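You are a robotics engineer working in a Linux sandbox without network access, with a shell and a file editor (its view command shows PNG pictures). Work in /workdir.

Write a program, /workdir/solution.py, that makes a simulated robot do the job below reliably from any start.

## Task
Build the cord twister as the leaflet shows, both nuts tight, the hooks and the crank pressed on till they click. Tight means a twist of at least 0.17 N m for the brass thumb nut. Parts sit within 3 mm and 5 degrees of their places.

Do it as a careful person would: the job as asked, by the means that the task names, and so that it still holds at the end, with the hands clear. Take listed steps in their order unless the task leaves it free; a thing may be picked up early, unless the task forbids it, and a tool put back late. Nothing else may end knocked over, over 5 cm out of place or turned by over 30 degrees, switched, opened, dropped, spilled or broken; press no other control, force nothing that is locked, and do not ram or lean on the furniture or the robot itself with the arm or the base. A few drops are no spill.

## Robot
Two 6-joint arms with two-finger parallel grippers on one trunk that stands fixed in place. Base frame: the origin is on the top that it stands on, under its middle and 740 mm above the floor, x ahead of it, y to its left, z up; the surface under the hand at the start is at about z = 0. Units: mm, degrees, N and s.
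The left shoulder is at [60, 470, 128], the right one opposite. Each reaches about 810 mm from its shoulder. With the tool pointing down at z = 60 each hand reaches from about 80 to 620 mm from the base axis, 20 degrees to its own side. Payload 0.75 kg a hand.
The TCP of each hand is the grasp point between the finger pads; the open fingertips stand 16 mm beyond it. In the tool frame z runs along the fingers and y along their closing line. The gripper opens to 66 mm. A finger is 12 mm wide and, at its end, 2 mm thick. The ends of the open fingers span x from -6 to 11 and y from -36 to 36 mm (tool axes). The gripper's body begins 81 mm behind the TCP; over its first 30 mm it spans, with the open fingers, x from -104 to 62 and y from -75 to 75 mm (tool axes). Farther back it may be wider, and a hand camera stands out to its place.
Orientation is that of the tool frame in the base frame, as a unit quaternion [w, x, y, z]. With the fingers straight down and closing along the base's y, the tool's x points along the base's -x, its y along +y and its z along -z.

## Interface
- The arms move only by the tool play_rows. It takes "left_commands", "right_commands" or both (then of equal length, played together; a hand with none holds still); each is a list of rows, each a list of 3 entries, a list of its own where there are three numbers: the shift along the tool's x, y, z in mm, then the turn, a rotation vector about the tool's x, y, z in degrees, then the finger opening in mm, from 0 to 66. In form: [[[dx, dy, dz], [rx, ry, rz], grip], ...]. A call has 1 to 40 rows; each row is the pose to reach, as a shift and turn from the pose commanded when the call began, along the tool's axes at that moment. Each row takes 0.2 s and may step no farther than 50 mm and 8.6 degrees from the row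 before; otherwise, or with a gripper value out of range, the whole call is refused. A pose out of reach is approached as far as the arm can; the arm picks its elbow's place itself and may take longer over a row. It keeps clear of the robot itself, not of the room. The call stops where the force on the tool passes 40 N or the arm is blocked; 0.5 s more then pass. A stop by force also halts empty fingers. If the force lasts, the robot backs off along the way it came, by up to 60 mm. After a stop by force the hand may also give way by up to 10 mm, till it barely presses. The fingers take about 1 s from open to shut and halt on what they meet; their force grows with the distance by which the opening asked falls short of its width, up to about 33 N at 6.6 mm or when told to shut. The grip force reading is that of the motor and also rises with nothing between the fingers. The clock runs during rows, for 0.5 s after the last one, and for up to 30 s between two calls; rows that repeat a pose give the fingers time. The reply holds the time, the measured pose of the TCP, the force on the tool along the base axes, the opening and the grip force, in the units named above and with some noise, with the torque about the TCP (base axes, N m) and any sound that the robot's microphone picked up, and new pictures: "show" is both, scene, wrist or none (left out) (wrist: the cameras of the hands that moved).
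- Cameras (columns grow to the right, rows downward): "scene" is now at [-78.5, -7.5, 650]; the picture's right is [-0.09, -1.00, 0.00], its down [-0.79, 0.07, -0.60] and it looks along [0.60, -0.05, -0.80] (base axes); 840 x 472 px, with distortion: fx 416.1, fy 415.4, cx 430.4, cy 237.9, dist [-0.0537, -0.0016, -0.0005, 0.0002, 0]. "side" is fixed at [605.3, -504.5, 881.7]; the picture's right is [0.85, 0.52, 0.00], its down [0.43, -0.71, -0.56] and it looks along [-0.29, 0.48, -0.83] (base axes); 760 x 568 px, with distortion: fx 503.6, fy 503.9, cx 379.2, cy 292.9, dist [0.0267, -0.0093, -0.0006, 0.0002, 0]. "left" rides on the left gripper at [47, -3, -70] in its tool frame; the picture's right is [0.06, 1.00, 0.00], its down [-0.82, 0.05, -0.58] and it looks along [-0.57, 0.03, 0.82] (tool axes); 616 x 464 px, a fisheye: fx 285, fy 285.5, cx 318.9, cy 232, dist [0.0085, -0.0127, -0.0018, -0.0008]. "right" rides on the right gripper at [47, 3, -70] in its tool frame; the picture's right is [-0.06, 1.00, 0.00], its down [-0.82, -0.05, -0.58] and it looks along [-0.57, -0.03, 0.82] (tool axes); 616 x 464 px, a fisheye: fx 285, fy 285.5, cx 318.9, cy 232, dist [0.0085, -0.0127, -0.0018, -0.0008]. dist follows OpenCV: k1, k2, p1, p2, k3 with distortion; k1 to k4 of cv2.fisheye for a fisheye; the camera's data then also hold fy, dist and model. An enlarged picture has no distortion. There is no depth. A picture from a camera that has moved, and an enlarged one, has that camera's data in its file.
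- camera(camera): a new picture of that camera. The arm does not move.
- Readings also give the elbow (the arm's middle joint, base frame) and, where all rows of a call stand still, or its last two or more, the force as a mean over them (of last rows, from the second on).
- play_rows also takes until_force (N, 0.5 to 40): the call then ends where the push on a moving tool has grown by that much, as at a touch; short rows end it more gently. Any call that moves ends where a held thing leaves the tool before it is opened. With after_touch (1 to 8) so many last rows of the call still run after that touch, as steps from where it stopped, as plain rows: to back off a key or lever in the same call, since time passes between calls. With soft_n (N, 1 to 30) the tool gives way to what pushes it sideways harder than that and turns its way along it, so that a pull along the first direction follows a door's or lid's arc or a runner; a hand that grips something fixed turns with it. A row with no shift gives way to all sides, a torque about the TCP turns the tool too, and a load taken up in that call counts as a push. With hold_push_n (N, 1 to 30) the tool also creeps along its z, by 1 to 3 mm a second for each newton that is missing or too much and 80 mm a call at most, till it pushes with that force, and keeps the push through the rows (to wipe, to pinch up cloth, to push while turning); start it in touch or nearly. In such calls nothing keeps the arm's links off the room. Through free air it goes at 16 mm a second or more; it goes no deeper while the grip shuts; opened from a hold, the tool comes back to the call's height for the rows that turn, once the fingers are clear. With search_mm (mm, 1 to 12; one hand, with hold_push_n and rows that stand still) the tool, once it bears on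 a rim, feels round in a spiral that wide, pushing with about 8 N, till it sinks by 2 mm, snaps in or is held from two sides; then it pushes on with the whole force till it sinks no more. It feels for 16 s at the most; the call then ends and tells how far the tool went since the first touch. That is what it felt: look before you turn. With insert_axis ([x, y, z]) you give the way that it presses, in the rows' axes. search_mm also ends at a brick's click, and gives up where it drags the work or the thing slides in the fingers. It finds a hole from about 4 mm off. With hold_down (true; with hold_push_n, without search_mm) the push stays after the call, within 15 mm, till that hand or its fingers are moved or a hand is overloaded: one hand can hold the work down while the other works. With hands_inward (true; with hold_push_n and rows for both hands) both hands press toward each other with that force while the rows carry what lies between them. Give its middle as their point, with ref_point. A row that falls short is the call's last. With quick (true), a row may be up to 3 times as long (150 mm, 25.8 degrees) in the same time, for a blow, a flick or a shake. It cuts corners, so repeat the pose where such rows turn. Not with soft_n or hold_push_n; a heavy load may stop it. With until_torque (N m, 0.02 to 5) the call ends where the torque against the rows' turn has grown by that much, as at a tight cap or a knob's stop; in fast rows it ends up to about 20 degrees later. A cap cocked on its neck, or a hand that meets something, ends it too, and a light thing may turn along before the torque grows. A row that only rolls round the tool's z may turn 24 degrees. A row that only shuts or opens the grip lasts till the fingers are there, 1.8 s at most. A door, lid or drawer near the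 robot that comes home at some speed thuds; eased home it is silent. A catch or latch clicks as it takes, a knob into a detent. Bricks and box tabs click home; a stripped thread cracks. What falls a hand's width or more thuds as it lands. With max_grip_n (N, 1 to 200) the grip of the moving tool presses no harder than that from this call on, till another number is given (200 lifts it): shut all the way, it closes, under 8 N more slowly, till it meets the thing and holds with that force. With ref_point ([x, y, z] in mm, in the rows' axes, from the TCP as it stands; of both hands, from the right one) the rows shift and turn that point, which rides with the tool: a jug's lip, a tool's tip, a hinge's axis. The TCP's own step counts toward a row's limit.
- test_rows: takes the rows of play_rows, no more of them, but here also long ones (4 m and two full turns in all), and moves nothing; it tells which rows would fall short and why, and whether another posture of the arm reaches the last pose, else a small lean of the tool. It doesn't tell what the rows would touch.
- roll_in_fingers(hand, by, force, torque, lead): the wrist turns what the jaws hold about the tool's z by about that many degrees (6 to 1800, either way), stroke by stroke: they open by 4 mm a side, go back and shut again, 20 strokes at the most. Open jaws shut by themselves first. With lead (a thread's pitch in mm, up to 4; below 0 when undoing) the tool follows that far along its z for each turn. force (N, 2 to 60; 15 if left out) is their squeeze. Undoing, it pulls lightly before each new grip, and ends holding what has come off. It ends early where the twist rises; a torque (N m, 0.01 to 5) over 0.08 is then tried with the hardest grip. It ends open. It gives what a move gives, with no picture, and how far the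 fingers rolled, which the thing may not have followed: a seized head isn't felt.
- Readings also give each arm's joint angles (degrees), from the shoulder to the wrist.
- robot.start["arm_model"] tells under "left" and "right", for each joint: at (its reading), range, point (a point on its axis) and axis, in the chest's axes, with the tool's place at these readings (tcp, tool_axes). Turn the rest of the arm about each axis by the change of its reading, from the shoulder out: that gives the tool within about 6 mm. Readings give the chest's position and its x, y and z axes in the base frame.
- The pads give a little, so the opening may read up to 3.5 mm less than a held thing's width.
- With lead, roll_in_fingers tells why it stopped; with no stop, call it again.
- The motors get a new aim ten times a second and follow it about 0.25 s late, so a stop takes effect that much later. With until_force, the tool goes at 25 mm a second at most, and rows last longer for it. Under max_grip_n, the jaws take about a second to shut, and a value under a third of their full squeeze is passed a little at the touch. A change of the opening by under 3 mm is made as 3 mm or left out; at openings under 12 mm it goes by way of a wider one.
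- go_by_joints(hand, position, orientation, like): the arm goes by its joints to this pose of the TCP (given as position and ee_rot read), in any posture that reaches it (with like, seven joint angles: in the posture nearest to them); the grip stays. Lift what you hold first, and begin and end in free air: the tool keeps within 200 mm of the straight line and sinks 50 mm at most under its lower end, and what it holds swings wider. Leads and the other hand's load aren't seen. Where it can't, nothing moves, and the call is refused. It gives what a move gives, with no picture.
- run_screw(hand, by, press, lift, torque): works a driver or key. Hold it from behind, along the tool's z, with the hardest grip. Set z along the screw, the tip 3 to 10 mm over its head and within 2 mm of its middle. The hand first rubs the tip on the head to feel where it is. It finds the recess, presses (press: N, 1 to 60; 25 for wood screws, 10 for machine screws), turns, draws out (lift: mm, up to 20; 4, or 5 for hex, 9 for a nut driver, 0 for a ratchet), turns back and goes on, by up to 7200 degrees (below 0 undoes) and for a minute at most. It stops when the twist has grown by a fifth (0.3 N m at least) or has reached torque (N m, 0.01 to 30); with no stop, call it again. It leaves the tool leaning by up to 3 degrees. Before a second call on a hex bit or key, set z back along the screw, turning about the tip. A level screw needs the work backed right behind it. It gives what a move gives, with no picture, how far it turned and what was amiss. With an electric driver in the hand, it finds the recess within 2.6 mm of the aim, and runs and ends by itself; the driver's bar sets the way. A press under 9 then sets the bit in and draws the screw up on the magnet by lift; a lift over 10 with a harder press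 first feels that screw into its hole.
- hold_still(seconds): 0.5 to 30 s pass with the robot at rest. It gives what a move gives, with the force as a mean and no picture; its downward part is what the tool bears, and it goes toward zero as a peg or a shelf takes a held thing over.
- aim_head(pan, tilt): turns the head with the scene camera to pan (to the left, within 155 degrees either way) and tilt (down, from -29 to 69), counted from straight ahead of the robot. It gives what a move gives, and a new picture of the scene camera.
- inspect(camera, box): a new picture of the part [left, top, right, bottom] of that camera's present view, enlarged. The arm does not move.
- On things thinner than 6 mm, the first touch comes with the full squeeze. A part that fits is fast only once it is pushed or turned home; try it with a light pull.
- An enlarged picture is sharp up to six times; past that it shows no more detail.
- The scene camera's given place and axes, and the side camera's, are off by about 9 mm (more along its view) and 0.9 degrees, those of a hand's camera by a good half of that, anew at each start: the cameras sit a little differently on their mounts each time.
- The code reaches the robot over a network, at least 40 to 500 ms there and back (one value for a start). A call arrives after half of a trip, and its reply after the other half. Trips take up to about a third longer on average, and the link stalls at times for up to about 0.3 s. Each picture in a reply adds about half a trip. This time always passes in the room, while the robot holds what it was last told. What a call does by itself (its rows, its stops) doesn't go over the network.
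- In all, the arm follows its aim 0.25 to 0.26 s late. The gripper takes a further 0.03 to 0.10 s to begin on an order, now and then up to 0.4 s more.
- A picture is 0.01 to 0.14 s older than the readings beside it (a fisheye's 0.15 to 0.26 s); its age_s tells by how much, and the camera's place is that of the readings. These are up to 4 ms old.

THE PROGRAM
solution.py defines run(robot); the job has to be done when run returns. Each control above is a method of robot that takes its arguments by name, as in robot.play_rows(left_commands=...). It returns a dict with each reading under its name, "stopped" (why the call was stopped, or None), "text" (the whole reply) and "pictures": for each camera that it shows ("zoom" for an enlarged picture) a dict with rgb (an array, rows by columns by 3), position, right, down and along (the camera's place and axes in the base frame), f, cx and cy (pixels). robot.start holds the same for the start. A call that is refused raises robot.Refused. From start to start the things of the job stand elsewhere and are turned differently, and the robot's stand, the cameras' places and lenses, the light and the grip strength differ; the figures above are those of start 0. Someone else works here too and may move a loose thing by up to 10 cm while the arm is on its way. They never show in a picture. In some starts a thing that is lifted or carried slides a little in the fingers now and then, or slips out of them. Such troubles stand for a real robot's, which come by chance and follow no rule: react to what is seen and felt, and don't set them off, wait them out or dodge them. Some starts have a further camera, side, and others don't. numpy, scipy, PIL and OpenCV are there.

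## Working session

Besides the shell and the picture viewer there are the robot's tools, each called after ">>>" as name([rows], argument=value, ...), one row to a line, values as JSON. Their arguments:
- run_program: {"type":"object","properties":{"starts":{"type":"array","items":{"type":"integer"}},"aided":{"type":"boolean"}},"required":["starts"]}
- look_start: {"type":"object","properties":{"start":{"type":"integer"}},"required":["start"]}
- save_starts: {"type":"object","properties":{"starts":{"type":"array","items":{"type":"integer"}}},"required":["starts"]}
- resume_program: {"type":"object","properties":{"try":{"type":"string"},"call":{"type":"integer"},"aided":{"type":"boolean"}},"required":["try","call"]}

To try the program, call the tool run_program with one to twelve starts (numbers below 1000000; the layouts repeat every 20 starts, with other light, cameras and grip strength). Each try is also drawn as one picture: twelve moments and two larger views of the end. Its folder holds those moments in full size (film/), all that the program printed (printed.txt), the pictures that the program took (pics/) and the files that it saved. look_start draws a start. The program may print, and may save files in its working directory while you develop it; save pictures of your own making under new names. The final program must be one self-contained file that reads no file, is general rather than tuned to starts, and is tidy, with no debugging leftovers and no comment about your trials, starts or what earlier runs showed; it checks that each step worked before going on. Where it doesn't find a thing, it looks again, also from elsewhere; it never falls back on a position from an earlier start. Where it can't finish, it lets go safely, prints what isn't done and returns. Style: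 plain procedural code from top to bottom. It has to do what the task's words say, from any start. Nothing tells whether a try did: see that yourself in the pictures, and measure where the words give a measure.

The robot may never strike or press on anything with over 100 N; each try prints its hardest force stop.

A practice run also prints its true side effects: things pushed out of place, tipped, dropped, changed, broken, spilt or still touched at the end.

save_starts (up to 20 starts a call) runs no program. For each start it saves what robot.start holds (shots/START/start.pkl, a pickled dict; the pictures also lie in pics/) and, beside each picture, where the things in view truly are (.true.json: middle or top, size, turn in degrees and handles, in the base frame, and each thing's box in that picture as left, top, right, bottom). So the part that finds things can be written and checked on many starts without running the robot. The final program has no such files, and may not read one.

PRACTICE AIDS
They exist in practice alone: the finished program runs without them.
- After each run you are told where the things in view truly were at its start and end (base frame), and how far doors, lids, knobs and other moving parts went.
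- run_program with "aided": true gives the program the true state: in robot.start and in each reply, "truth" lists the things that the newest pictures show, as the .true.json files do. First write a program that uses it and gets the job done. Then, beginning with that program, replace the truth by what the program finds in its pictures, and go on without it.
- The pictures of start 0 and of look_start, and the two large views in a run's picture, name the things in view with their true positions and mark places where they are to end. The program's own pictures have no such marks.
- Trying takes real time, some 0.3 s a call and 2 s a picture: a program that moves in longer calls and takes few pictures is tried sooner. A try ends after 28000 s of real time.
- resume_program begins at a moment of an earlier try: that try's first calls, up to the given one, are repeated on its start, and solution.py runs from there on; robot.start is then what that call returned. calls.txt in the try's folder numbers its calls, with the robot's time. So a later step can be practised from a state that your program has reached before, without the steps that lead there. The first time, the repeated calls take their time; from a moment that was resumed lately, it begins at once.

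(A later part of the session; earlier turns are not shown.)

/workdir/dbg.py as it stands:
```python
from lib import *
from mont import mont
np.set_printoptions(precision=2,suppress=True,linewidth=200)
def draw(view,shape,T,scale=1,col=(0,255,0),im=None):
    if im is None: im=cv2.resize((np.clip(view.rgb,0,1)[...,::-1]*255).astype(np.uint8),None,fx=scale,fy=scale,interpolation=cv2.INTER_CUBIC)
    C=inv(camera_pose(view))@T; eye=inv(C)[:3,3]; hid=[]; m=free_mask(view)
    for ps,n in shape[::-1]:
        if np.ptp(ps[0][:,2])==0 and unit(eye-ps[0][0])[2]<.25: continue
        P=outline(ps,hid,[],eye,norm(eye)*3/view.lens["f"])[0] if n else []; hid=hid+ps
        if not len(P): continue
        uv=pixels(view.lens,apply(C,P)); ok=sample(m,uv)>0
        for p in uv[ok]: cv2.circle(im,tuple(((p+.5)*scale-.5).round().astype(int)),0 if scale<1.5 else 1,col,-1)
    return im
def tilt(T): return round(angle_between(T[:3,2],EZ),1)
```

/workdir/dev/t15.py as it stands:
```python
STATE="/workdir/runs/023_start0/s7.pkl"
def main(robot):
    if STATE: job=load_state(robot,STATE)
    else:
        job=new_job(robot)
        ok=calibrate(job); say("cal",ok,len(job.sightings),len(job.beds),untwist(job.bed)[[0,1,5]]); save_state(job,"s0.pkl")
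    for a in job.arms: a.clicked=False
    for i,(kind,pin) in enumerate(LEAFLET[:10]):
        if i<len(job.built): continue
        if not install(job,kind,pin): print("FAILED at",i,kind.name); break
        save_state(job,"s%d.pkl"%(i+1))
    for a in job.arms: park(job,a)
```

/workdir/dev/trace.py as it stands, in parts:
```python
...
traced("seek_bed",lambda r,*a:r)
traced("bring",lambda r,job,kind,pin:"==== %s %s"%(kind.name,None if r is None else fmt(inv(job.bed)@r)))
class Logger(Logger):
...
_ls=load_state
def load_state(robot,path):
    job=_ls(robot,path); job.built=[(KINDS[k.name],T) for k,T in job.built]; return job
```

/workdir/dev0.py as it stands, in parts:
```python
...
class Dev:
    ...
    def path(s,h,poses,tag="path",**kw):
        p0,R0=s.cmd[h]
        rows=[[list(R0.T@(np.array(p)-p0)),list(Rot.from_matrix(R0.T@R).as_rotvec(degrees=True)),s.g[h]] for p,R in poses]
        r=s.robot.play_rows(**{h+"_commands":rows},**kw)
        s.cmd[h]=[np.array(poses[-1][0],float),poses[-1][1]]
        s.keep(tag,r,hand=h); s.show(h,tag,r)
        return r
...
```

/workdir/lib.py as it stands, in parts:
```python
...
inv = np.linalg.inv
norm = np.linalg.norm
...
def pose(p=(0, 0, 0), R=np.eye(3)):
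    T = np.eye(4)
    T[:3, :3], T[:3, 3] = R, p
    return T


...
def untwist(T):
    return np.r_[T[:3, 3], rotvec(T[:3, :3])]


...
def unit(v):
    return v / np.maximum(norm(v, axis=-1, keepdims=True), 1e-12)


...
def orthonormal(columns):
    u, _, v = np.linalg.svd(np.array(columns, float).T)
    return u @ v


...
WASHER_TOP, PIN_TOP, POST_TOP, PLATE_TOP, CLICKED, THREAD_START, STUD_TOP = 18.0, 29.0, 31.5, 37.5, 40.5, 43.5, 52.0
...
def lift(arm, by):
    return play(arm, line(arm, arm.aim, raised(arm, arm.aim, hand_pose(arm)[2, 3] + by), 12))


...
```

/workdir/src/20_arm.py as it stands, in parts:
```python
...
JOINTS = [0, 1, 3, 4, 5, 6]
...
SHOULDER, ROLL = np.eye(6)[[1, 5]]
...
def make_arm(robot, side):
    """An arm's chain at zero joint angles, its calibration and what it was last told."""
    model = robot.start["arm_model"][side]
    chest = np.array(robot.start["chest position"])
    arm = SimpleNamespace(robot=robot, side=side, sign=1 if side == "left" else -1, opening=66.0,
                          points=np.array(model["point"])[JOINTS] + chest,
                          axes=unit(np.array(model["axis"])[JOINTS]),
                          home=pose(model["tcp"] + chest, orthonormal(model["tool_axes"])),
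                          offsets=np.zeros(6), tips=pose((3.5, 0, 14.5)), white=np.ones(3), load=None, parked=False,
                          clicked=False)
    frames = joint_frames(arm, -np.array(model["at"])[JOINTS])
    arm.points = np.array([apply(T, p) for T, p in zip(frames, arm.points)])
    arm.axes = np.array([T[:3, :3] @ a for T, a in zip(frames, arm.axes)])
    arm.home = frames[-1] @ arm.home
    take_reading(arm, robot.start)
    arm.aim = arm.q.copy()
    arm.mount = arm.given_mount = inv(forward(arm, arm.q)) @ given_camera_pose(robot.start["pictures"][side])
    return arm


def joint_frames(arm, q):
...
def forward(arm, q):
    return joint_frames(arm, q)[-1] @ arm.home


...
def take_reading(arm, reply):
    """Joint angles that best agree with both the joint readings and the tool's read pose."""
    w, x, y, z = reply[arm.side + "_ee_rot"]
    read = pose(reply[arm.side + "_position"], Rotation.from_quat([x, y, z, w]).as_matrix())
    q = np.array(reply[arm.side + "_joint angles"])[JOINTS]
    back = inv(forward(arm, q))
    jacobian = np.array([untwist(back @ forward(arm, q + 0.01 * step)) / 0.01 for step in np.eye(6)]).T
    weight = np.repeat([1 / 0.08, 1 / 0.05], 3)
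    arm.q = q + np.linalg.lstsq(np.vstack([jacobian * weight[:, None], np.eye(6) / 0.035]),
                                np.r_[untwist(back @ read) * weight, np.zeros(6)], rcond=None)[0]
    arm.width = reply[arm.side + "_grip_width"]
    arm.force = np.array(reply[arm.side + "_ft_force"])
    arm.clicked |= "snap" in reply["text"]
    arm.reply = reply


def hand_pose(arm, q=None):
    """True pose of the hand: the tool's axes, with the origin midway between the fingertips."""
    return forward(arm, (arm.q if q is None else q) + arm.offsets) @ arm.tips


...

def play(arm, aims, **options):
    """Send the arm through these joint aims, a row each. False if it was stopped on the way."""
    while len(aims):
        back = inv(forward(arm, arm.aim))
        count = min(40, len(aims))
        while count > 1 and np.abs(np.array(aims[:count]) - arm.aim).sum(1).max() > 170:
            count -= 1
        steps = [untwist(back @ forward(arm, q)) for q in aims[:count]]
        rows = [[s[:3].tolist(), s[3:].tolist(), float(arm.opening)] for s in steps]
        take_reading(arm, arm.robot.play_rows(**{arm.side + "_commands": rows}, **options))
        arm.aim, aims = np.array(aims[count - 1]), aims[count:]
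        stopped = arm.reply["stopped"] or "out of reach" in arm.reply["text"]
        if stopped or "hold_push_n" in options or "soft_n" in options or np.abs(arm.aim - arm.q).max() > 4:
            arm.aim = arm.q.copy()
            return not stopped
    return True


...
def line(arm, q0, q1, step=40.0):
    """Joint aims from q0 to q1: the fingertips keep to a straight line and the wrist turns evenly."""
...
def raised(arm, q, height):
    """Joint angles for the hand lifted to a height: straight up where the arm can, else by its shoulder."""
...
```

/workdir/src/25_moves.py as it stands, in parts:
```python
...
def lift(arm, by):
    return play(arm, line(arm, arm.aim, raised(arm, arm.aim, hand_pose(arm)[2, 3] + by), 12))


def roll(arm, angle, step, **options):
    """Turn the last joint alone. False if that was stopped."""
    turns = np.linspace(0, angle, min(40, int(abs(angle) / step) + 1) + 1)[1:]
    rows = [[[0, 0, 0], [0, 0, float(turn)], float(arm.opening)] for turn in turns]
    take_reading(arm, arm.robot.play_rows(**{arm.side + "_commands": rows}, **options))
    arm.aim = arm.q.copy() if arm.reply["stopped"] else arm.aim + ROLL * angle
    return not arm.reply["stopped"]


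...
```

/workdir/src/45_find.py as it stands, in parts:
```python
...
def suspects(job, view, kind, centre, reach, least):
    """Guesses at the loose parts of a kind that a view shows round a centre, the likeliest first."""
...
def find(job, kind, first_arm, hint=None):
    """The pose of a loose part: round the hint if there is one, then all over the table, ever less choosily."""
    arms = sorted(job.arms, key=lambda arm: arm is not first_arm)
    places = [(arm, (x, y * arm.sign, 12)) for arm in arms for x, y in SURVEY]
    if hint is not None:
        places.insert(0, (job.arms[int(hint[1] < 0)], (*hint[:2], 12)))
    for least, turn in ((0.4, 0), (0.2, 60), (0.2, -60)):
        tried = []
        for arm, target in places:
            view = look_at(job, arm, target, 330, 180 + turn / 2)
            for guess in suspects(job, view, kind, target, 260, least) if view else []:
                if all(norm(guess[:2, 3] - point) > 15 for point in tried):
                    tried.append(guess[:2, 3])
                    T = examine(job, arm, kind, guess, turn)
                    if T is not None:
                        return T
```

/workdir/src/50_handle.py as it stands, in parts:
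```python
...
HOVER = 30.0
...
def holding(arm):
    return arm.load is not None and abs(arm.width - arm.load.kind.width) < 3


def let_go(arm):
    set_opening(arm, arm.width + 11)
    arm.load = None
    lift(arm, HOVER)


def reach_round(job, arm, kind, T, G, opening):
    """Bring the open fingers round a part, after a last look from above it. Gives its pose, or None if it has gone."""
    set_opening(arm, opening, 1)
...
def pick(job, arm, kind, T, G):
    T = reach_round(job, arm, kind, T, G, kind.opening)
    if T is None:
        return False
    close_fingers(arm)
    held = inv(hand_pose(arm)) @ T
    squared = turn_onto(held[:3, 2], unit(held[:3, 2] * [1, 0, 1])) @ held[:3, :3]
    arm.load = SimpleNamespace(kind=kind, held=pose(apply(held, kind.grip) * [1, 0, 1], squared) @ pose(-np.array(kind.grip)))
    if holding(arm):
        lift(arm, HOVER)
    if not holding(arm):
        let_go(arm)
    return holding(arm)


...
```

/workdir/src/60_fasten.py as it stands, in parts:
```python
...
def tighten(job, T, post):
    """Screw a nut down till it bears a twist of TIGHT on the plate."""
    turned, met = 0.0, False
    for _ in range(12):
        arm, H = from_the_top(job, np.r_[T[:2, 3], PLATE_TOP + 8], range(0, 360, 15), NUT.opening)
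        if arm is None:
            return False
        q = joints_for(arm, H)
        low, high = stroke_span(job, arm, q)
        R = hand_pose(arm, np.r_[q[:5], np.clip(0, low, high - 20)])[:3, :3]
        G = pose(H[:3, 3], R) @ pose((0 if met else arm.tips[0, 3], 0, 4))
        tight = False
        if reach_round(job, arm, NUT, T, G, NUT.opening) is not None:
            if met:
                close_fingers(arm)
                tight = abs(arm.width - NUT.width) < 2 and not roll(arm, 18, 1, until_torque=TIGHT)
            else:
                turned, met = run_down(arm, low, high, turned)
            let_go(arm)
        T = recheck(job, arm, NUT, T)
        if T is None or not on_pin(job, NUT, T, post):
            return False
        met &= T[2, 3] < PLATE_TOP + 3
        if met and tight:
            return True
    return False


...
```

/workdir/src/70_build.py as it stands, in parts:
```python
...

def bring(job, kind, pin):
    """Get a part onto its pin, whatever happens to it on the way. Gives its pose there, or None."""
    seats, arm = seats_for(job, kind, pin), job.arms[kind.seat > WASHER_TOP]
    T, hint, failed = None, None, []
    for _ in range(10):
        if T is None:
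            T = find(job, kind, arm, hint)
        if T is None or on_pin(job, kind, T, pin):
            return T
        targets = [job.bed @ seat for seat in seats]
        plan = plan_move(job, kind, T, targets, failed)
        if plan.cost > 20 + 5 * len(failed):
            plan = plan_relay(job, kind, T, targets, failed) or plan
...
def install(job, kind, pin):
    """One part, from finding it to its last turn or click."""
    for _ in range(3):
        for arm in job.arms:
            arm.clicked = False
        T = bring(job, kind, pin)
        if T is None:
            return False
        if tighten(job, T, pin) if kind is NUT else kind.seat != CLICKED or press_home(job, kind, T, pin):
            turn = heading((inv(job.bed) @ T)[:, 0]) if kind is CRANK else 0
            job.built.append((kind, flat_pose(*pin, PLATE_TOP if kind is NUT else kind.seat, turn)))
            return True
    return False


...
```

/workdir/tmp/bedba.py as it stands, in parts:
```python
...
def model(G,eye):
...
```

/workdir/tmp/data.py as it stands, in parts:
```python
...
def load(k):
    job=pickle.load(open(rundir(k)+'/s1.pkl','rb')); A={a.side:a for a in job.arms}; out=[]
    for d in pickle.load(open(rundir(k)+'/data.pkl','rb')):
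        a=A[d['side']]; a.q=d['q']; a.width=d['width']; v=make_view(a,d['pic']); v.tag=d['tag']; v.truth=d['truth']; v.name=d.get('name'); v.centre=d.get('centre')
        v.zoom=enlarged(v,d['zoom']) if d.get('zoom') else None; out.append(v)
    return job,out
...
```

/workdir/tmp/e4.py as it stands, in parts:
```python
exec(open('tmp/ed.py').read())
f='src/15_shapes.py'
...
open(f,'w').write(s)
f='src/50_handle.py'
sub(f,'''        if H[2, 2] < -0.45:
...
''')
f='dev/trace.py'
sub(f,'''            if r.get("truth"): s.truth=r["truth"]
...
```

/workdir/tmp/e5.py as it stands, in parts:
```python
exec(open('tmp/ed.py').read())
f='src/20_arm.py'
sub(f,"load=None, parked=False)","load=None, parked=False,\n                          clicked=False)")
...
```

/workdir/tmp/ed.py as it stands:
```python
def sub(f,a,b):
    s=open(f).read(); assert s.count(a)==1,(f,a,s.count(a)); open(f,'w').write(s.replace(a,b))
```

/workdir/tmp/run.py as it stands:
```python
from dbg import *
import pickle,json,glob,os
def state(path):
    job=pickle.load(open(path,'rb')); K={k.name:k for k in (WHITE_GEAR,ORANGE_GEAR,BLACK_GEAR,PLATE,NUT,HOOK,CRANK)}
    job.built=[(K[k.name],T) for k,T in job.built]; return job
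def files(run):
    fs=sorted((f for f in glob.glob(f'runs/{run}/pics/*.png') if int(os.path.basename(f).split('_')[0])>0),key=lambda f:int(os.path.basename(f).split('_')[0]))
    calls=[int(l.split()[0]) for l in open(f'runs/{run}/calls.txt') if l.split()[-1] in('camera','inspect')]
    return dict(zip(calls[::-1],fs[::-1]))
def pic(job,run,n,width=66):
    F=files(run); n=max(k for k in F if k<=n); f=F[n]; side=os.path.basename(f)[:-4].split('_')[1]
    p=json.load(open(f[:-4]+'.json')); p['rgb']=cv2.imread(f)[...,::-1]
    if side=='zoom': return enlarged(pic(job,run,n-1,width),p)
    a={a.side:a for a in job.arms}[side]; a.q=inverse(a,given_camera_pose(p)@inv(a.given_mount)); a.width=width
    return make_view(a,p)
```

```bash
cd /workdir && sed -n 13,27p runs/026_start0/trace.txt | cut -c1-330; echo ......; sed -n 150,275p runs/026_start0/trace.txt | cut -c1-230
```

```text
[38 73]  from_the_top left lean 0 [66. 30. 80. -0. 73.  6.]
[38 73]  stroke_span (-150, 150)
[51 92]  reach_round s0.86 n283 moved [0.1 0.4 0.4] grip-in-hand [ -3.7   0.1 -11.5] F[ 2.8 -4.7 -2.2]
[54 97]  roll True q6 150 z41.6 w22.5 tq 0.03
[56 100]      >> play_rows left hand out of reach, approached as far as the arm can: row 2 (row 2: joint 6 at its end (1 is at the shoulder); short by 1.0 mm and 17.0 degrees)
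[58 104]      >> play_rows left hand out of reach, approached as far as the arm can: row 1 (row 1: joint 6 at its end (1 is at the shoulder); short by 1.0 mm and 12.0 degrees)
[58 104]  roll True q6 175 z41.5 w22.8 tq -0.03
[59 105]     >> cut short left [ 66.  29.  81.   1.  72. 175.] [-0.5  0.  -0.   0.3 -0.1 25.4]
[60 106]      >> play_rows left hand out of reach, approached as far as the arm can: row 1 (row 1: joint 6 at its end (1 is at the shoulder); short by 1.0 mm and 21.0 degrees)
[61 107]     >> cut short left [ 66.  29.  81.   1.  72. 175.] [  0.    0.   -0.   -0.    0.2 325.4]
[67 116]  fit_part thumb nut s0.92 n271 [246.9  29.2  43.7] t0 h52 | err [ 3.8 -1.8  0.7] true t0 y-128.0
[67 116]  from_the_top left lean 0 [66. 30. 80. -0. 73.  6.]
[67 116]  stroke_span (-150, 150)
[79 130]  reach_round s0.83 n279 moved [-0.1  0.4  0.3] grip-in-hand [ -5.1  -0.3 -12.9] F[-1.   2.3 -3.1]
[82 136]  roll True q6 149 z40.4 w22.5 tq 0.05
......
[361 583]      >> play_rows left hand out of reach, approached as far as the arm can: row 1 (row 1: joint 6 at its end (1 is at the shoulder); short by 1.0 mm and 21.0 degrees)
[362 584]     >> cut short left [ 66.  29.  81.   1.  72. 175.] [ -0.   -0.    0.   -0.    0.1 325.4]
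[368 596]  fit_part thumb nut s0.95 n256 [247.1  29.4  43.5] t0 h60 | err [ 4.1 -1.6  0.5] true t0 y-120.0
[368 596] tighten ==== False ([243.0, 31.0, 50.0], -120.0, 0)
[377 611]   fit_part thumb nut s0.93 n254 [ 409.9 -317.1    6.5] t0 h50 | err [-0.1 -3.1  0.5] true t0 y80.0
[377 611]  find thumb nut [ 409.9 -317.1    6.5] t0 h50
[377 611]  plan_move 0.2 right yaw208 pitch-0 q[ 24.  16. 109.  -1.  54.  -4.]
[389 627]   reach_round s0.80 n270 moved [0.1 0.2 0.6] grip-in-hand [-0.5  0.3 -6.2] F[ 1.4  0.3 -4.2]
[391 629]  pick True w22.5
[395 638]   load s0.92 n187 [ 0.   0.2 -5.9] turn [0.4 0.6 0.4] [247.7  27.3  78.5] t2 h94 | err [ 3.6 -1.5  1.5] true t1 y125.0
[403 664]   load s0.94 n188 [ 0.2  0.1 -6.3] turn [-0.1  0.8 15.5] [246.8  28.8  59.1] t0 h78 | err [ 3.8 -2.1  2.1] true t0 y124.0
[406 675]   lower False off 9.0
[407 684]   press 5 [247.7  31.1  58.3] t1 h78 F[3.4 9.  7.9] 
[408 744]       >> play_rows the right tool went since the first touch: [-1.0, -2.6, -1.1]
[408 744]   press 5 [246.7  28.6  57.2] t1 h79 F[-4.1 -7.9 11.9] 
[413 753]   load s0.92 n175 [ 0.5  0.2 -7.3] turn [0.3 1.6 5. ] [254.6  24.   72. ] t3 h74 | err [ 3.7 -1.7  1. ] true t3 y119.0
[422 809]   load s0.93 n176 [ 0.7  0.2 -7.8] turn [0.1 0.2 0. ] [246.7  29.6  60.1] t1 h74 | err [ 3.6 -1.5  2.1] true t1 y119.0
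[425 821]   lower False off 9.2
[426 828]   press 5 [247.   30.9  58.6] t1 h74 F[0.6 1.4 7.5] 
[427 874]       >> play_rows the right tool went since the first touch: [0.6, 1.1, 0.1]
[427 874]   press 5 [247.9  32.2  58.7] t2 h74 F[ 3.2  3.8 12.4] 
[432 886]   load s0.93 n177 [ 0.6  0.2 -7.7] turn [0.1 1.7 0.4] [237.9  29.2  72.9] t3 h64 | err [ 4.1 -1.5  1.9] true t3 y110.0
[441 942]   load s0.95 n178 [ 0.7  0.2 -7.9] turn [-0.1  0.1 -0.1] [246.5  29.4  58.8] t1 h64 | err [ 3.4 -1.7  1.8] true t2 y110.0
[444 957]   lower False off 9.2
[445 965]   press 5 [247.   30.1  58.6] t1 h64 F[-0.5  1.3  8.8] 
[446 1010]       >> play_rows the right tool went since the first touch: [-0.7, -2.5, -0.3]
[446 1010]   press 5 [246.5  27.9  58.5] t2 h65 F[ -6.2 -13.5   5.8] 
[451 1019]   load s0.94 n176 [ 0.5  0.2 -7.7] turn [-0.2  1.7  0.2] [253.6  23.6  73.2] t2 h64 | err [ 3.7 -2.1  1.2] true t2 y110.0
[458 1054]   load s0.95 n173 [ 0.6  0.2 -7.9] turn [0.  0.1 0. ] [247.6  29.3  58.6] t1 h64 | err [ 3.7 -1.8  1.6] true t1 y109.0
[461 1066]   lower False off 9.3
[462 1072]   press 5 [247.9  30.2  58.5] t1 h64 F[3.8 9.7 6.3] 
[463 1117]       >> play_rows the right tool went since the first touch: [1.2, 1.6, 0.0]
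[463 1117]   press 5 [249.3  32.5  58.8] t2 h63 F[ 4.6 15.2 10.1] 
[467 1124]      >> lag right [70. 34. 67. -1. 73.  4.] [-0.2  0.2  1.9  0.  -0.1 -0.8]
[468 1126]   load s0.90 n163 [ 0.7  0.2 -8. ] turn [ 0.3  0.1 -0.3] [245.7  19.8  69.9] t2 h65 | err [ 3.8 -1.9  1.9] true t2 y111.0
[475 1160]   load s0.95 n177 [ 0.6  0.2 -7.9] turn [-0.   0.   0.6] [247.1  30.   60.2] t1 h65 | err [ 4.1 -2.1  1.2] true t2 y111.0
[478 1170]   lower False off 9.1
[479 1177]   press 5 [248.9  32.2  58.8] t2 h65 F[1.2 2.  7.3] 
[480 1216]       >> play_rows the right tool went since the first touch: [0.7, 9.6, -0.7]
[480 1216]   press 5 [249.9  41.7  57.9] t2 h64 F[ -2.5 -13.6   8.2] 
[481 1219]  put_on False
[487 1228]  lower True off 1.1
[488 1230]  !! MOVED parts board [3. 0. 0.]
[493 1239]  fit_part thumb nut s0.85 n259 [ 403.3 -311.     7.1] t0 h47 | err [ 0.2 -3.   1.1] true t0 y92.0
[493 1240]  plan_move 0.2 right yaw213 pitch-0 q[ 26.  16. 110.  -1.  54.  -8.]
[504 1256]   reach_round s0.81 n272 moved [0.2 0.1 0.2] grip-in-hand [ 0.3 -0.3 -5.9] F[ 3.7  1.  -2.4]
[506 1258]  pick True w22.8
[509 1263]      >> lag right [70. 39. 55. -1. 86.  3.] [-0.1 -0.9  2.1 -0.6 -0.9 -0.2]
[510 1265]   load s0.91 n188 [ 0.7  0.2 -5.9] turn [ 0.4  0.5 -0.6] [247.8  23.4  79.8] t1 h80 | err [ 3.7 -1.5  1.8] true t1 y126.0
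[515 1278]   load s0.95 n193 [ 0.9  0.1 -6.2] turn [-0.   0.7 -0. ] [246.9  29.4  59.7] t1 h80 | err [ 3.9 -1.7  1.7] true t1 y126.0
[518 1287]   lower False off 9.0
[519 1295]   press 5 [248.   30.8  58.5] t1 h80 F[2.8 6.1 8.5] 
[520 1340]       >> play_rows the right tool went since the first touch: [-2.3, 0.7, -1.5]
[520 1340]   press 5 [245.9  31.9  56.8] t2 h81 F[ 3.1 14.5 10.2] 
[525 1348]   load s0.93 n183 [ 1.2  0.2 -7.6] turn [0.2 1.8 0.2] [250.3  21.2  77.6] t3 h79 | err [ 3.4 -1.5  1.6] true t3 y124.0
[532 1374]   load s0.92 n183 [ 1.4  0.2 -7.9] turn [-0.1 -0.3  0.1] [246.9  29.6  58.8] t2 h79 | err [ 3.9 -1.6  1.8] true t2 y124.0
[535 1383]   lower False off 9.1
[536 1389]   press 5 [248.   31.5  58.6] t2 h78 F[3.9 8.7 8.3] 
[537 1429]       >> play_rows the right tool went since the first touch: [1.8, 6.0, -1.2]
[537 1429]   press 5 [250.   37.8  57.3] t3 h78 F[ 3.2  1.6 11.1] 
[542 1437]   load s0.95 n182 [ 1.3  0.2 -8.6] turn [ 2.1  2.5 15.3] [236.9  29.2  70.5] t4 h65 | err [ 4.  -1.3  1.5] true t4 y125.0
[550 1488]   load s0.95 n184 [ 1.5  0.2 -8.7] turn [-0.2  0.3  0.3] [247.3  29.1  59. ] t1 h65 | err [ 4.3 -2.   1. ] true t1 y125.0
[553 1503]   lower False off 9.4
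[554 1509]   press 5 [248.2  31.4  58.7] t1 h64 F[4.3 8.9 8. ] 
[555 1556]       >> play_rows the right tool went since the first touch: [0.0, 1.1, -2.7]
[555 1556]   press 5 [248.3  32.8  56. ] t2 h64 F[-1.5 -7.5  3.4] 
[556 1560]   !! MOVED cord twister bed [-2. -3.  2.]
[560 1565]   load s0.92 n170 [  1.9   0.3 -10.8] turn [0.  2.1 1.7] [239.7  26.1  74.2] t4 h63 | err [ 3.9 -1.5  1.2] true t4 y124.0
[560 1565]   bed s0.99 n208 [-0.9 -3.2  0.3  0.   0.1  1.5]
[568 1613]   load s0.95 n179 [  2.    0.3 -10.9] turn [ 1.8 -0.1 15. ] [243.8  25.2  61.5] t1 h48 | err [ 3.6 -1.9  1.5] true t2 y123.0
[570 1625]   lower False off 11.7
[571 1630]   press 5 [243.8  25.2  61.3] t1 h48 F[-0.8  0.4  9.5] 
[572 1653]       >> play_rows the right tool went since the first touch: [1.2, 2.6, -3.3] / stopped in row 10 (right hand): it sank and bears again, or is held from two sides; the commanded pose is now the measured one
[572 1653]   press 5 [245.2  28.1  58.1] t2 h48 F[1.3 4.7 2.4] 
[577 1661]   load s0.93 n171 [  1.7   0.3 -10.8] turn [-0.3  1.7  0.4] [242.6  22.5  79. ] t2 h51 | err [ 3.8 -1.3  1. ] true t2 y127.0
[583 1681]   load s0.94 n174 [  1.9   0.3 -11. ] turn [-0.1  0.3 -0. ] [243.2  22.9  61.6] t1 h51 | err [ 3.3 -2.2  1.6] true t1 y127.0
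[585 1688]   lower False off 11.7
[586 1694]   press 5 [244.5  26.   61.1] t2 h51 F[ 3.9 11.4  8. ] 
[587 1733]       >> play_rows the right tool went since the first touch: [-0.1, 1.7, -4.3]
[587 1733]   press 5 [244.7  28.   56.8] t3 h51 F[-1.  -5.4  4.2] 
[588 1738]   !! MOVED cord twister bed [-2. -3.  4.]
[588 1738]  put_on False
[593 1747]  lower False off 3.7
[599 1759]  fit_part thumb nut s0.88 n261 [ 396.3 -312.8    6.8] t0 h44 | err [ 0.3 -2.8  0.8] true t0 y119.0
[599 1759]  plan_move 0.1 right yaw209 pitch-0 q[ 26.  15. 112.  -1.  53.  -4.]
[609 1775]   reach_round s0.82 n277 moved [-0.1 -0.   0.5] grip-in-hand [-0.3  0.3 -4.4] F[-1.5 -0.7 -2.1]
[611 1778]  pick True w22.8
[615 1787]   load s0.95 n200 [-0.4  0.2 -4.1] turn [ 0.1  0.6 15.1] [245.3  20.2  82.3] t1 h67 | err [ 4.2 -1.7  1.3] true t1 y157.0
[615 1787]   bed s0.99 n235 [-0.7 -2.9  0.   0.1  0.1  1.3]
[623 1815]   load s0.96 n197 [-0.2  0.2 -4.7] turn [ 0.  -0.1 -0. ] [240.3  18.7  60.1] t1 h66 | err [ 3.3 -2.4  2.1] true t1 y157.0
[626 1825]   lower False off 8.6
[627 1834]   press 5 [241.2  20.2  58.3] t1 h67 F[2.9 8.6 8.5] 
[628 1881]       >> play_rows the right tool went since the first touch: [-3.6, 1.7, -1.7]
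[628 1881]   press 5 [237.8  22.3  56.3] t3 h67 F[ 4.7 16.9  9.1] 
[632 1887]      >> lag right [70. 36. 63. -0. 82.  2.] [-0.7 -0.6  2.5  0.1 -0.8  0. ]
[633 1889]   load s0.94 n187 [-0.1  0.2 -6.6] turn [0.3 1.9 0.3] [243.2   8.1  76.1] t3 h67 | err [ 3.3 -1.5  2. ] true t3 y157.0
[640 1914]   load s0.95 n194 [-0.   0.2 -6.7] turn [ 0.4  0.2 14.9] [241.   19.2  62. ] t1 h52 | err [ 4. -2.  2.] true t2 y157.0
[643 1924]   lower False off 8.4
[644 1932]   press 5 [241.9  19.8  57.8] t1 h52 F[2.7 5.9 7.8] 
[645 1977]       >> play_rows the right tool went since the first touch: [0.2, -4.9, -0.8]
[645 1977]   press 5 [242.1  15.3  57.1] t2 h52 F[-4.2 -9.6  3.7] 
[650 1985]   load s0.96 n193 [-1.6  0.3 -9. ] turn [2.1 4.4 0.4] [240.5  16.   78.7] t6 h52 | err [ 3.4 -2.3  1.7] true t6 y158.0
[654 2008]   load s0.97 n190 [-1.4  0.3 -9.1] turn [-0.   0.1  0.3] [240.2  18.6  59.3] t0 h52 | err [ 4.2 -1.4  1.3] true t1 y157.0
[658 2028]   lower True off 1.8
[659 2038]   press 5 [240.3  20.2  51.3] t0 h52 F[ 4.1 11.3  8.6] 
[660 2106]       >> play_rows the right tool went since the first touch: [0.2, 0.9, -1.6]
[660 2106]   press 5 [240.4  20.7  49.7] t1 h51 F[ -7.5 -24.8  12.3] 
[661 2114]   !! MOVED cord twister bed [-2. -1.  2.]
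[664 2125]      >> lag right [70. 34. 71.  1. 70. -0.] [ 0.3  3.5  0.1 -0.5 -1.2  0.6]
[665 2129]   load s0.97 n178 [  0.3   0.1 -17.5] turn [-0.8 -1.9 -2. ] [238.3  16.4  58.1] t1 h55 | err [ 3.4 -1.6  1.1] true t0 y160.0
[665 2129]   bed s0.93 n172 [-0.8 -1.6  0.   0.  -0.   0.8]
[682 2339]   load s0.95 n163 [  0.2  -0.  -17.5] turn [ 1.   0.9 14.3] [237.1  16.1  58.2] t0 h40 | err [ 4.1 -1.8  1.2] true t0 y161.0
[685 2359]   lower False off 9.2
[686 2369]   press 5 [237.2  16.7  58.1] t1 h40 F[-0.2 -3.3  8.6] 
[687 2437]       >> play_rows the right tool went since the first touch: [0.1, 0.5, -0.5]
[687 2437]   press 5 [237.3  17.4  57.2] t4 h41 F[-1.1 -5.6  8.9] 
[688 2444]   !! MOVED cord twister bed [-3. -3.  4.]
[688 2444]  put_on False
[689 2471]  !! MOVED cord twister bed [ 101. -183.  166.]
[689 2471]  !! MOVED parts board [  40. -148.  -16.]
[689 2471]  !! MOVED leaflet [32.  6. -6.]
[690 2481]     >> play_rows stops so far: 1, the hardest at 50 N / stopped in row 3 (right hand): the force on the tool passed its limit at 50 N (the readings are from after the stop); the commanded pose is now the measured one
[690 2481]     >> cut short right [ 25.   9. 114.   6.  55. -52.] [ 1.9 -3.5 -0.7 -0.4  4.1  2.3]
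[691 2488]     >> play_rows stops so far: 1, the hardest at 50 N
[692 2492]     >> play_rows stops so far: 1, the hardest at 50 N
[693 2494]     >> play_rows stops so far: 1, the hardest at 50 N
```

```bash
cd /workdir && ls runs/026_start0 runs/016_start0 | head -40; sed -n 1,8p runs/026_start0/calls.txt; awk '$1>=466 && $1<=478' runs/026_start0/calls.txt | cut -c1-250; cat dev/t7.py | head -60
```

```text
runs/016_start0:
calls.txt
film
film.png
log.pkl
pics
printed.txt
s1.pkl
solution.py

runs/026_start0:
calls.txt
film
film.png
pics
printed.txt
solution.py
trace.txt
1 2.5 s play_rows
2 4.0 s play_rows
3 6.1 s play_rows
4 7.3 s hold_still
5 7.4 s camera
6 10.9 s play_rows
7 12.1 s hold_still
8 12.2 s camera
466 874.0 s play_rows
467 874.9 s play_rows
468 877.0 s play_rows
469 878.3 s play_rows
470 879.2 s play_rows
471 881.3 s play_rows
472 882.4 s play_rows
473 883.7 s play_rows
474 884.6 s play_rows
475 885.9 s play_rows
476 886.8 s play_rows
477 888.7 s play_rows
478 890.4 s play_rows
def main(robot):
    job=load_state(robot,"/workdir/runs/014_start0/s2.pkl")
    arm=job.arms[1]; name="nut"; shape=SHAPES[name]; p=np.array([331.5,-270.5,7])
    set_opening(arm,42)
    travel(arm,camera_at(arm,p,150,180,20),90); v=look(arm)
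    f=track(v,shape,flat_pose(*p),(3,3,3,2,2,.1),(6,4,3,2)); f=track(zoom(v,apply(f.pose,[0,0,8]),50),shape,f.pose,(2,2,4,3,3,.1),(3,2,1.2,1)); T=f.pose
    print(name,"%.2f"%f.support,T[:3,3],angle_between(T[:3,2],EZ))
    H=pose(apply(T,[0,0,4]),downward(180))
    line_up(arm,H,25,.7); lower(arm,H[2,3]); P(arm,"low",H); close_fingers(arm); P(arm,"shut",H)
    held=inv(hand_pose(arm))@T
    G=job.bed@pose((*POSTS[0],STUD_TOP)); H=pose(apply(G,[0,0,4]),downward(240))
    travel(arm,shifted(H,EZ*30),90); v=look(arm)
    bed=bed_now(job,v,[apply(job.bed@pose((0,0,POST_TOP)),p) for p in SHAPES["plate"][0][0]]); held=in_hand(arm,name,held,v,40,spread=(2,2,2,3,3,.1))
    H=pose(apply(bed,[*POSTS[0],STUD_TOP])-H[:3,:3]@held[:3,3],H[:3,:3])
    line_up(arm,H,12,.5); P(arm,"hover",H); lower(arm,H[2,3]-2); P(arm,"low",H); press(arm,5); P(arm,"press",H); look(arm)
    save_state(job,"s1.pkl")
    for k in range(4):
        r=robot.roll_in_fingers(hand="right",by=1800,lead=1.0,torque=0.22,force=15); take_reading(arm,r); arm.aim=arm.q.copy(); arm.opening=arm.width
        P(arm,"roll",H); print(r["stopped"],[k for k in r if "left" not in k and "right" not in k],r["right_ft_torque"],r["right_joint angles"],r["text"][-300:] if k==0 else ""); look(arm)
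        if r["stopped"]: break
    move(arm,shifted(hand_pose(arm),EZ*50)); v=look(arm); zoom(v,apply(bed,[*POSTS[0],45]),50)
    save_state(job,"s2.pkl")
```

```bash
cd /workdir && cat > tmp/a.py <<'E'
import pickle,numpy as np
log=pickle.load(open('runs/016_start0/log.pkl','rb'))
n=0
for name,k,r in log[1:]:
    if name=='play_rows':
        rows=k.get('right_commands') or k.get('left_commands')
        if abs(rows[-1][1][2])>100:
            print(len(rows),np.round(rows[0][1],1),np.round(rows[-1][1],1),rows[0][2],{a:b for a,b in k.items() if 'commands' not in a},r['right_joint angles'][-1],r['stopped'])
            n+=1
            if n>8: break
E
./py tmp/a.py; diff <(sed -n '/^def roll/,/^$/p' runs/026_start0/solution.py) <(sed -n '/^def roll/,/^$/p' src/25_moves.py); sed -n '/^def run_down/,/^def tighten/p' runs/026_start0/solution.py
```

```text
8 [  0.    0.  -19.9] [   0.     0.  -159.1] 34.0 {} -149.6 None
20 [ 0.  0. 15.] [  0.    0.  299.8] 0.0 {'until_torque': 0.15} 149.6 None
14 [  0.    0.  -21.4] [   0.    0. -300.] 32.0 {} -149.6 None
21 [ 0.   0.  14.3] [  0.   0. 300.] 0.0 {'until_torque': 0.15} 149.7 None
14 [  0.    0.  -21.4] [   0.    0. -300.] 32.0 {} -149.6 None
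21 [ 0.   0.  14.3] [  0.   0. 300.] 0.0 {'until_torque': 0.15} 149.8 None
14 [  0.    0.  -21.4] [   0.    0. -300.] 32.0 {} -149.6 None
21 [ 0.   0.  14.3] [  0.   0. 300.] 0.0 {'until_torque': 0.15} 149.7 None
14 [  0.    0.  -21.4] [   0.    0. -300.] 32.0 {} -149.6 None
def run_down(arm, low, high, turned):
    """Spin the nut between the fingers, stroke by stroke. Gives its turn so far, and whether it has met its seat."""
    centre = forward(arm, arm.q)[:3, 3]
    while turned < 1.5 * THREAD_TURN:
        roll(arm, low - arm.aim[5], 22)
        if np.any(np.abs(forward(arm, arm.q)[:3, 3] - centre) > (1.8, 1.8, 3)):
            break
        close_fingers(arm)
        if abs(arm.width - NUT.width) > 2:
            break
        start, fast = arm.q[5], turned + high - low < 0.9 * THREAD_TURN
        free = roll(arm, high - arm.aim[5], 15 if fast else 5, until_torque=0.15 if fast else 0.1)
        turned += arm.q[5] - start
        set_opening(arm, NUT.opening - 4, 2)
        if not free:
            return turned, True
    return turned, False


def tighten(job, T, post):
```

```bash
cd /workdir && cat > tmp/a.py <<'E'
from run import *
job=state('runs/023_start0/s7.pkl')
for a in job.arms: print(a.side,a.axes.round(2).tolist(),a.home[:3,2].round(2))
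E
./py tmp/a.py
```

```text
left [[0.0, 0.0, -1.0], [-0.0, 1.0, 0.0], [-0.0, 1.0, 0.0], [-0.0, 0.0, -1.0], [-0.0, 1.0, 0.0], [-0.0, -0.0, -1.0]] [-0.  0.  1.]
right [[0.0, 0.0, 1.0], [-0.0, 1.0, -0.0], [-0.0, 1.0, -0.0], [0.0, -0.0, 1.0], [-0.0, 1.0, -0.0], [-0.0, -0.0, 1.0]] [-0. -0.  1.]
```

```bash
cd /workdir && cat > tmp/a.py <<'E'
exec(open('tmp/ed.py').read())
sub('src/20_arm.py','''    chest = np.array(robot.start["chest position"])
    arm = SimpleNamespace(robot=robot, side=side, sign=1 if side == "left" else -1, opening=66.0,
                          points=np.array(model["point"])[JOINTS] + chest,
                          axes=unit(np.array(model["axis"])[JOINTS]),
                          home=pose(model["tcp"] + chest, orthonormal(model["tool_axes"])),
                          offsets=np.zeros(6), tips=pose((3.5, 0, 14.5)), white=np.ones(3), load=None, parked=False,
                          clicked=False)
    frames = joint_frames(arm, -np.array(model["at"])[JOINTS])
''','''    chest, axes = np.array(robot.start["chest position"]), unit(np.array(model["axis"])[JOINTS])
    senses = np.r_[np.ones(5), np.sign(axes[5] @ model["tool_axes"][2])]
    arm = SimpleNamespace(robot=robot, side=side, sign=1 if side == "left" else -1, opening=66.0,
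                          points=np.array(model["point"])[JOINTS] + chest, axes=axes * senses[:, None], senses=senses,
                          home=pose(model["tcp"] + chest, orthonormal(model["tool_axes"])),
                          offsets=np.zeros(6), tips=pose((3.5, 0, 14.5)), white=np.ones(3), load=None, parked=False,
                          clicked=False)
    frames = joint_frames(arm, -np.array(model["at"])[JOINTS] * senses)
''')
sub('src/20_arm.py','''    """An arm's chain at zero joint angles, its calibration and what it was last told."""''','''    """An arm's chain at zero joint angles, its calibration and what it was last told.
    The last joint is counted about the tool's z, so that it screws in on either arm."""''')
sub('src/20_arm.py','''    q = np.array(reply[arm.side + "_joint angles"])[JOINTS]
''','''    q = np.array(reply[arm.side + "_joint angles"])[JOINTS] * arm.senses
''')
sub('src/20_arm.py','''def play(arm, aims, **options):
    """Send the arm through these joint aims, a row each. False if it was stopped on the way."""
    while len(aims):
        back = inv(forward(arm, arm.aim))
        count = min(40, len(aims))
        while count > 1 and np.abs(np.array(aims[:count]) - arm.aim).sum(1).max() > 170:
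            count -= 1
        steps = [untwist(back @ forward(arm, q)) for q in aims[:count]]
        rows = [[s[:3].tolist(), s[3:].tolist(), float(arm.opening)] for s in steps]
        take_reading(arm, arm.robot.play_rows(**{arm.side + "_commands": rows}, **options))
        arm.aim, aims = np.array(aims[count - 1]), aims[count:]
        stopped = arm.reply["stopped"] or "out of reach" in arm.reply["text"]
        if stopped or "hold_push_n" in options or "soft_n" in options or np.abs(arm.aim - arm.q).max() > 4:
            arm.aim = arm.q.copy()
            return not stopped
    return True
''','''def send(arm, steps, aim, **options):
    """One call of rows that ends at a joint aim. False if it was stopped or fell short."""
    rows = [[step[:3].tolist(), step[3:].tolist(), float(arm.opening)] for step in steps]
    take_reading(arm, arm.robot.play_rows(**{arm.side + "_commands": rows}, **options))
    stopped = arm.reply["stopped"] or "out of reach" in arm.reply["text"] or np.abs(aim - arm.q).max() > 8
    arm.aim = arm.q.copy() if stopped or "hold_push_n" in options else np.array(aim)
    return not stopped


def play(arm, aims, **options):
    """Send the arm through these joint aims, a row each. False if it was stopped on the way."""
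    while len(aims):
        back = inv(forward(arm, arm.aim))
        count = min(40, len(aims))
        while count > 1 and np.abs(np.array(aims[:count]) - arm.aim).sum(1).max() > 170:
            count -= 1
        if not send(arm, [untwist(back @ forward(arm, q)) for q in aims[:count]], aims[count - 1], **options):
            return False
        aims = aims[count:]
    return True
''')
sub('src/25_moves.py','''    return play(arm, line(arm, arm.aim, raised(arm, arm.aim, hand_pose(arm)[2, 3] + by), 12))
''','''    """False if the hand is held down."""
    height = hand_pose(arm)[2, 3] + by
    play(arm, line(arm, arm.aim, raised(arm, arm.aim, height), 12))
    return hand_pose(arm)[2, 3] > height - 0.8 * by
''')
sub('src/25_moves.py','''    turns = np.linspace(0, angle, min(40, int(abs(angle) / step) + 1) + 1)[1:]
    rows = [[[0, 0, 0], [0, 0, float(turn)], float(arm.opening)] for turn in turns]
    take_reading(arm, arm.robot.play_rows(**{arm.side + "_commands": rows}, **options))
    arm.aim = arm.q.copy() if arm.reply["stopped"] else arm.aim + ROLL * angle
    return not arm.reply["stopped"]
''','''    steps = np.linspace(0, angle * ROLL, min(40, int(abs(angle) / step) + 1) + 1)[1:]
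    return send(arm, steps, arm.aim + steps[-1], **options)
''')
sub('dev/trace.py','''    job=_ls(robot,path); job.built''','''    job=_ls(robot,path)
    for a in job.arms:
        if not hasattr(a,"senses"):
            a.senses=np.r_[np.ones(5),np.sign(a.axes[5]@a.home[:3,2])]; a.axes=a.axes*a.senses[:,None]
            a.q=a.q*a.senses; a.aim=a.aim*a.senses; a.offsets=a.offsets*a.senses
            for s in job.sightings:
                if s.arm is a: s.q=s.q*a.senses
    job.built''')
E
./py tmp/a.py; python3 - <<'E'
import pickle
s=pickle.load(open('/workdir/shots/0/start.pkl','rb')) if __import__('os').path.exists('/workdir/shots/0/start.pkl') else None
print(s['arm_model']['left']['tool_axes'], s['arm_model']['left']['axis'][6], s['arm_model']['right']['axis'][6])
E
grep -n "lag" runs/023_start*/trace.txt runs/025_start0/trace.txt | cut -c1-150 | head -20
```

```text
[[-1.0, 0.0024, 0.0096], [0.0025, 0.9999, 0.0134], [-0.0096, 0.0134, -0.9999]] [0.0104, -0.0134, 0.9999] [-0.0104, -0.014, -0.9998]grep: runs/023_start*/trace.txt: No such file or directory
```

```bash
cd /workdir && cat > tmp/a.py <<'E'
exec(open('tmp/ed.py').read())
sub('src/50_handle.py','''        lift(arm, HOVER)
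    return False


def lay_down''','''        if not lift(arm, HOVER):
            return True
    return False


def lay_down''')
sub('src/50_handle.py','''    if holding(arm):
        lift(arm, HOVER)
    if not holding(arm):
        let_go(arm)
''','''    if not (holding(arm) and lift(arm, HOVER) and holding(arm)):
        let_go(arm)
''')
sub('src/45_find.py','''            for guess in suspects(job, view, kind, target, 260, least) if view else []:
''','''            guesses = suspects(job, view, kind, target, 260, least) if view else []
            for guess in sorted(guesses, key=lambda T: hint is not None and norm(T[:2, 3] - hint[:2])):
''')
sub('src/70_build.py','''def bring(job, kind, pin):''','''def bring(job, kind, pin, hint):''')
sub('src/70_build.py','''    T, hint, failed = None, None, []
''','''    T, failed = None, []
''')
sub('src/70_build.py','''    for _ in range(3):
        for arm in job.arms:
            arm.clicked = False
        T = bring(job, kind, pin)
        if T is None:
            return False
''','''    hint = None
    for _ in range(3):
        for arm in job.arms:
            arm.clicked = False
        T = bring(job, kind, pin, hint)
        if T is None:
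            return False
        hint = T[:3, 3]
''')
sub('src/60_fasten.py','''    turned, met = 0.0, False
''','''    turned, met = 360 * max(0, THREAD_START - T[2, 3]), False
''')
sub('dev/trace.py','lambda r,job,kind,pin:"==== %s %s"','lambda r,job,kind,pin,hint:"==== %s %s"')
E
./py tmp/a.py; sed -i 's/LEAFLET\[:10\]/LEAFLET[:9]/' dev/t15.py; ./build.sh dev/log.py dev/trace.py dev/t15.py
```

```text
(no output)
```

>>> resume_program(try="023_start0", call=416, aided=true)

```text
start 0: the program ran to its end; ended at 2816 s after 1051 calls; force stops 9, the hardest at 40 N; side effects: none; picture: runs/027_start0/film.png
truly, at the start (base frame, mm): cord twister bed middle [339.0, -14.0, 26.0], turned -25.0 degrees; plain white gear middle [384.0, 183.0, 12.0], turned -176.0 degrees; plain white gear middle [309.0, 225.0, 12.0], turned 8.0 degrees; orange hook gear middle [427.0, 367.0, 23.0], turned -110.0 degrees; orange hook gear middle [442.0, 144.0, 20.0], turned -16.0 degrees; orange hook gear middle [413.0, 285.0, 23.0], turned -134.0 degrees; large black gear middle [304.0, 360.0, 23.0], turned 26.0 degrees; cover plate middle [333.0, -371.0, 17.0], turned -5.0 degrees; brass thumb nut middle [410.0, -314.0, 13.0], turned 80.0 degrees; brass thumb nut middle [330.0, -268.0, 13.0], turned -156.0 degrees; red hook middle [306.0, -214.0, 14.0], turned -167.0 degrees; red hook middle [415.0, -196.0, 14.0], turned 34.0 degrees; red hook middle [381.0, -264.0, 14.0], turned 108.0 degrees; black crank middle [229.0, -248.0, 14.0], turned 91.0 degrees; parts board middle [339.0, -302.0, 10.0], turned -95.0 degrees; leaflet middle [617.0, -117.0, 133.0], turned -87.0 degrees
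truly, at the end (base frame, mm): cord twister bed middle [333.0, -32.0, 26.0], turned -39.0 degrees; plain white gear middle [346.0, -42.0, 24.0], turned 155.0 degrees; plain white gear middle [298.0, -4.0, 24.0], turned 6.0 degrees; orange hook gear middle [303.0, 26.0, 35.0], turned -158.0 degrees; orange hook gear middle [270.0, -15.0, 35.0], turned -10.0 degrees; orange hook gear middle [322.0, -23.0, 35.0], turned 169.0 degrees; large black gear middle [375.0, -66.0, 35.0], turned -20.0 degrees; cover plate middle [337.0, -34.0, 34.0], turned -39.0 degrees; brass thumb nut middle [422.0, -104.0, 44.0], turned 57.0 degrees; brass thumb nut middle [251.0, 34.0, 44.0], turned -150.0 degrees; red hook middle [306.0, -214.0, 14.0], turned -167.0 degrees; red hook middle [415.0, -196.0, 14.0], turned 34.0 degrees; red hook middle [381.0, -264.0, 14.0], turned 108.0 degrees; black crank middle [229.0, -248.0, 14.0], turned 91.0 degrees; yellow t-shirt middle [354.0, 613.0, 27.0], its own corners (two of the hem, then the upper outer ends) [[442.0, 597.0, 1.0], [361.0, 593.0, 1.0], [313.0, 691.0, 1.0], [417.0, 514.0, 1.0]], the middle of its top edge [272.0, 617.0, 4.0], 22% lying open; parts board middle [339.0, -302.0, 10.0], turned -95.0 degrees
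```

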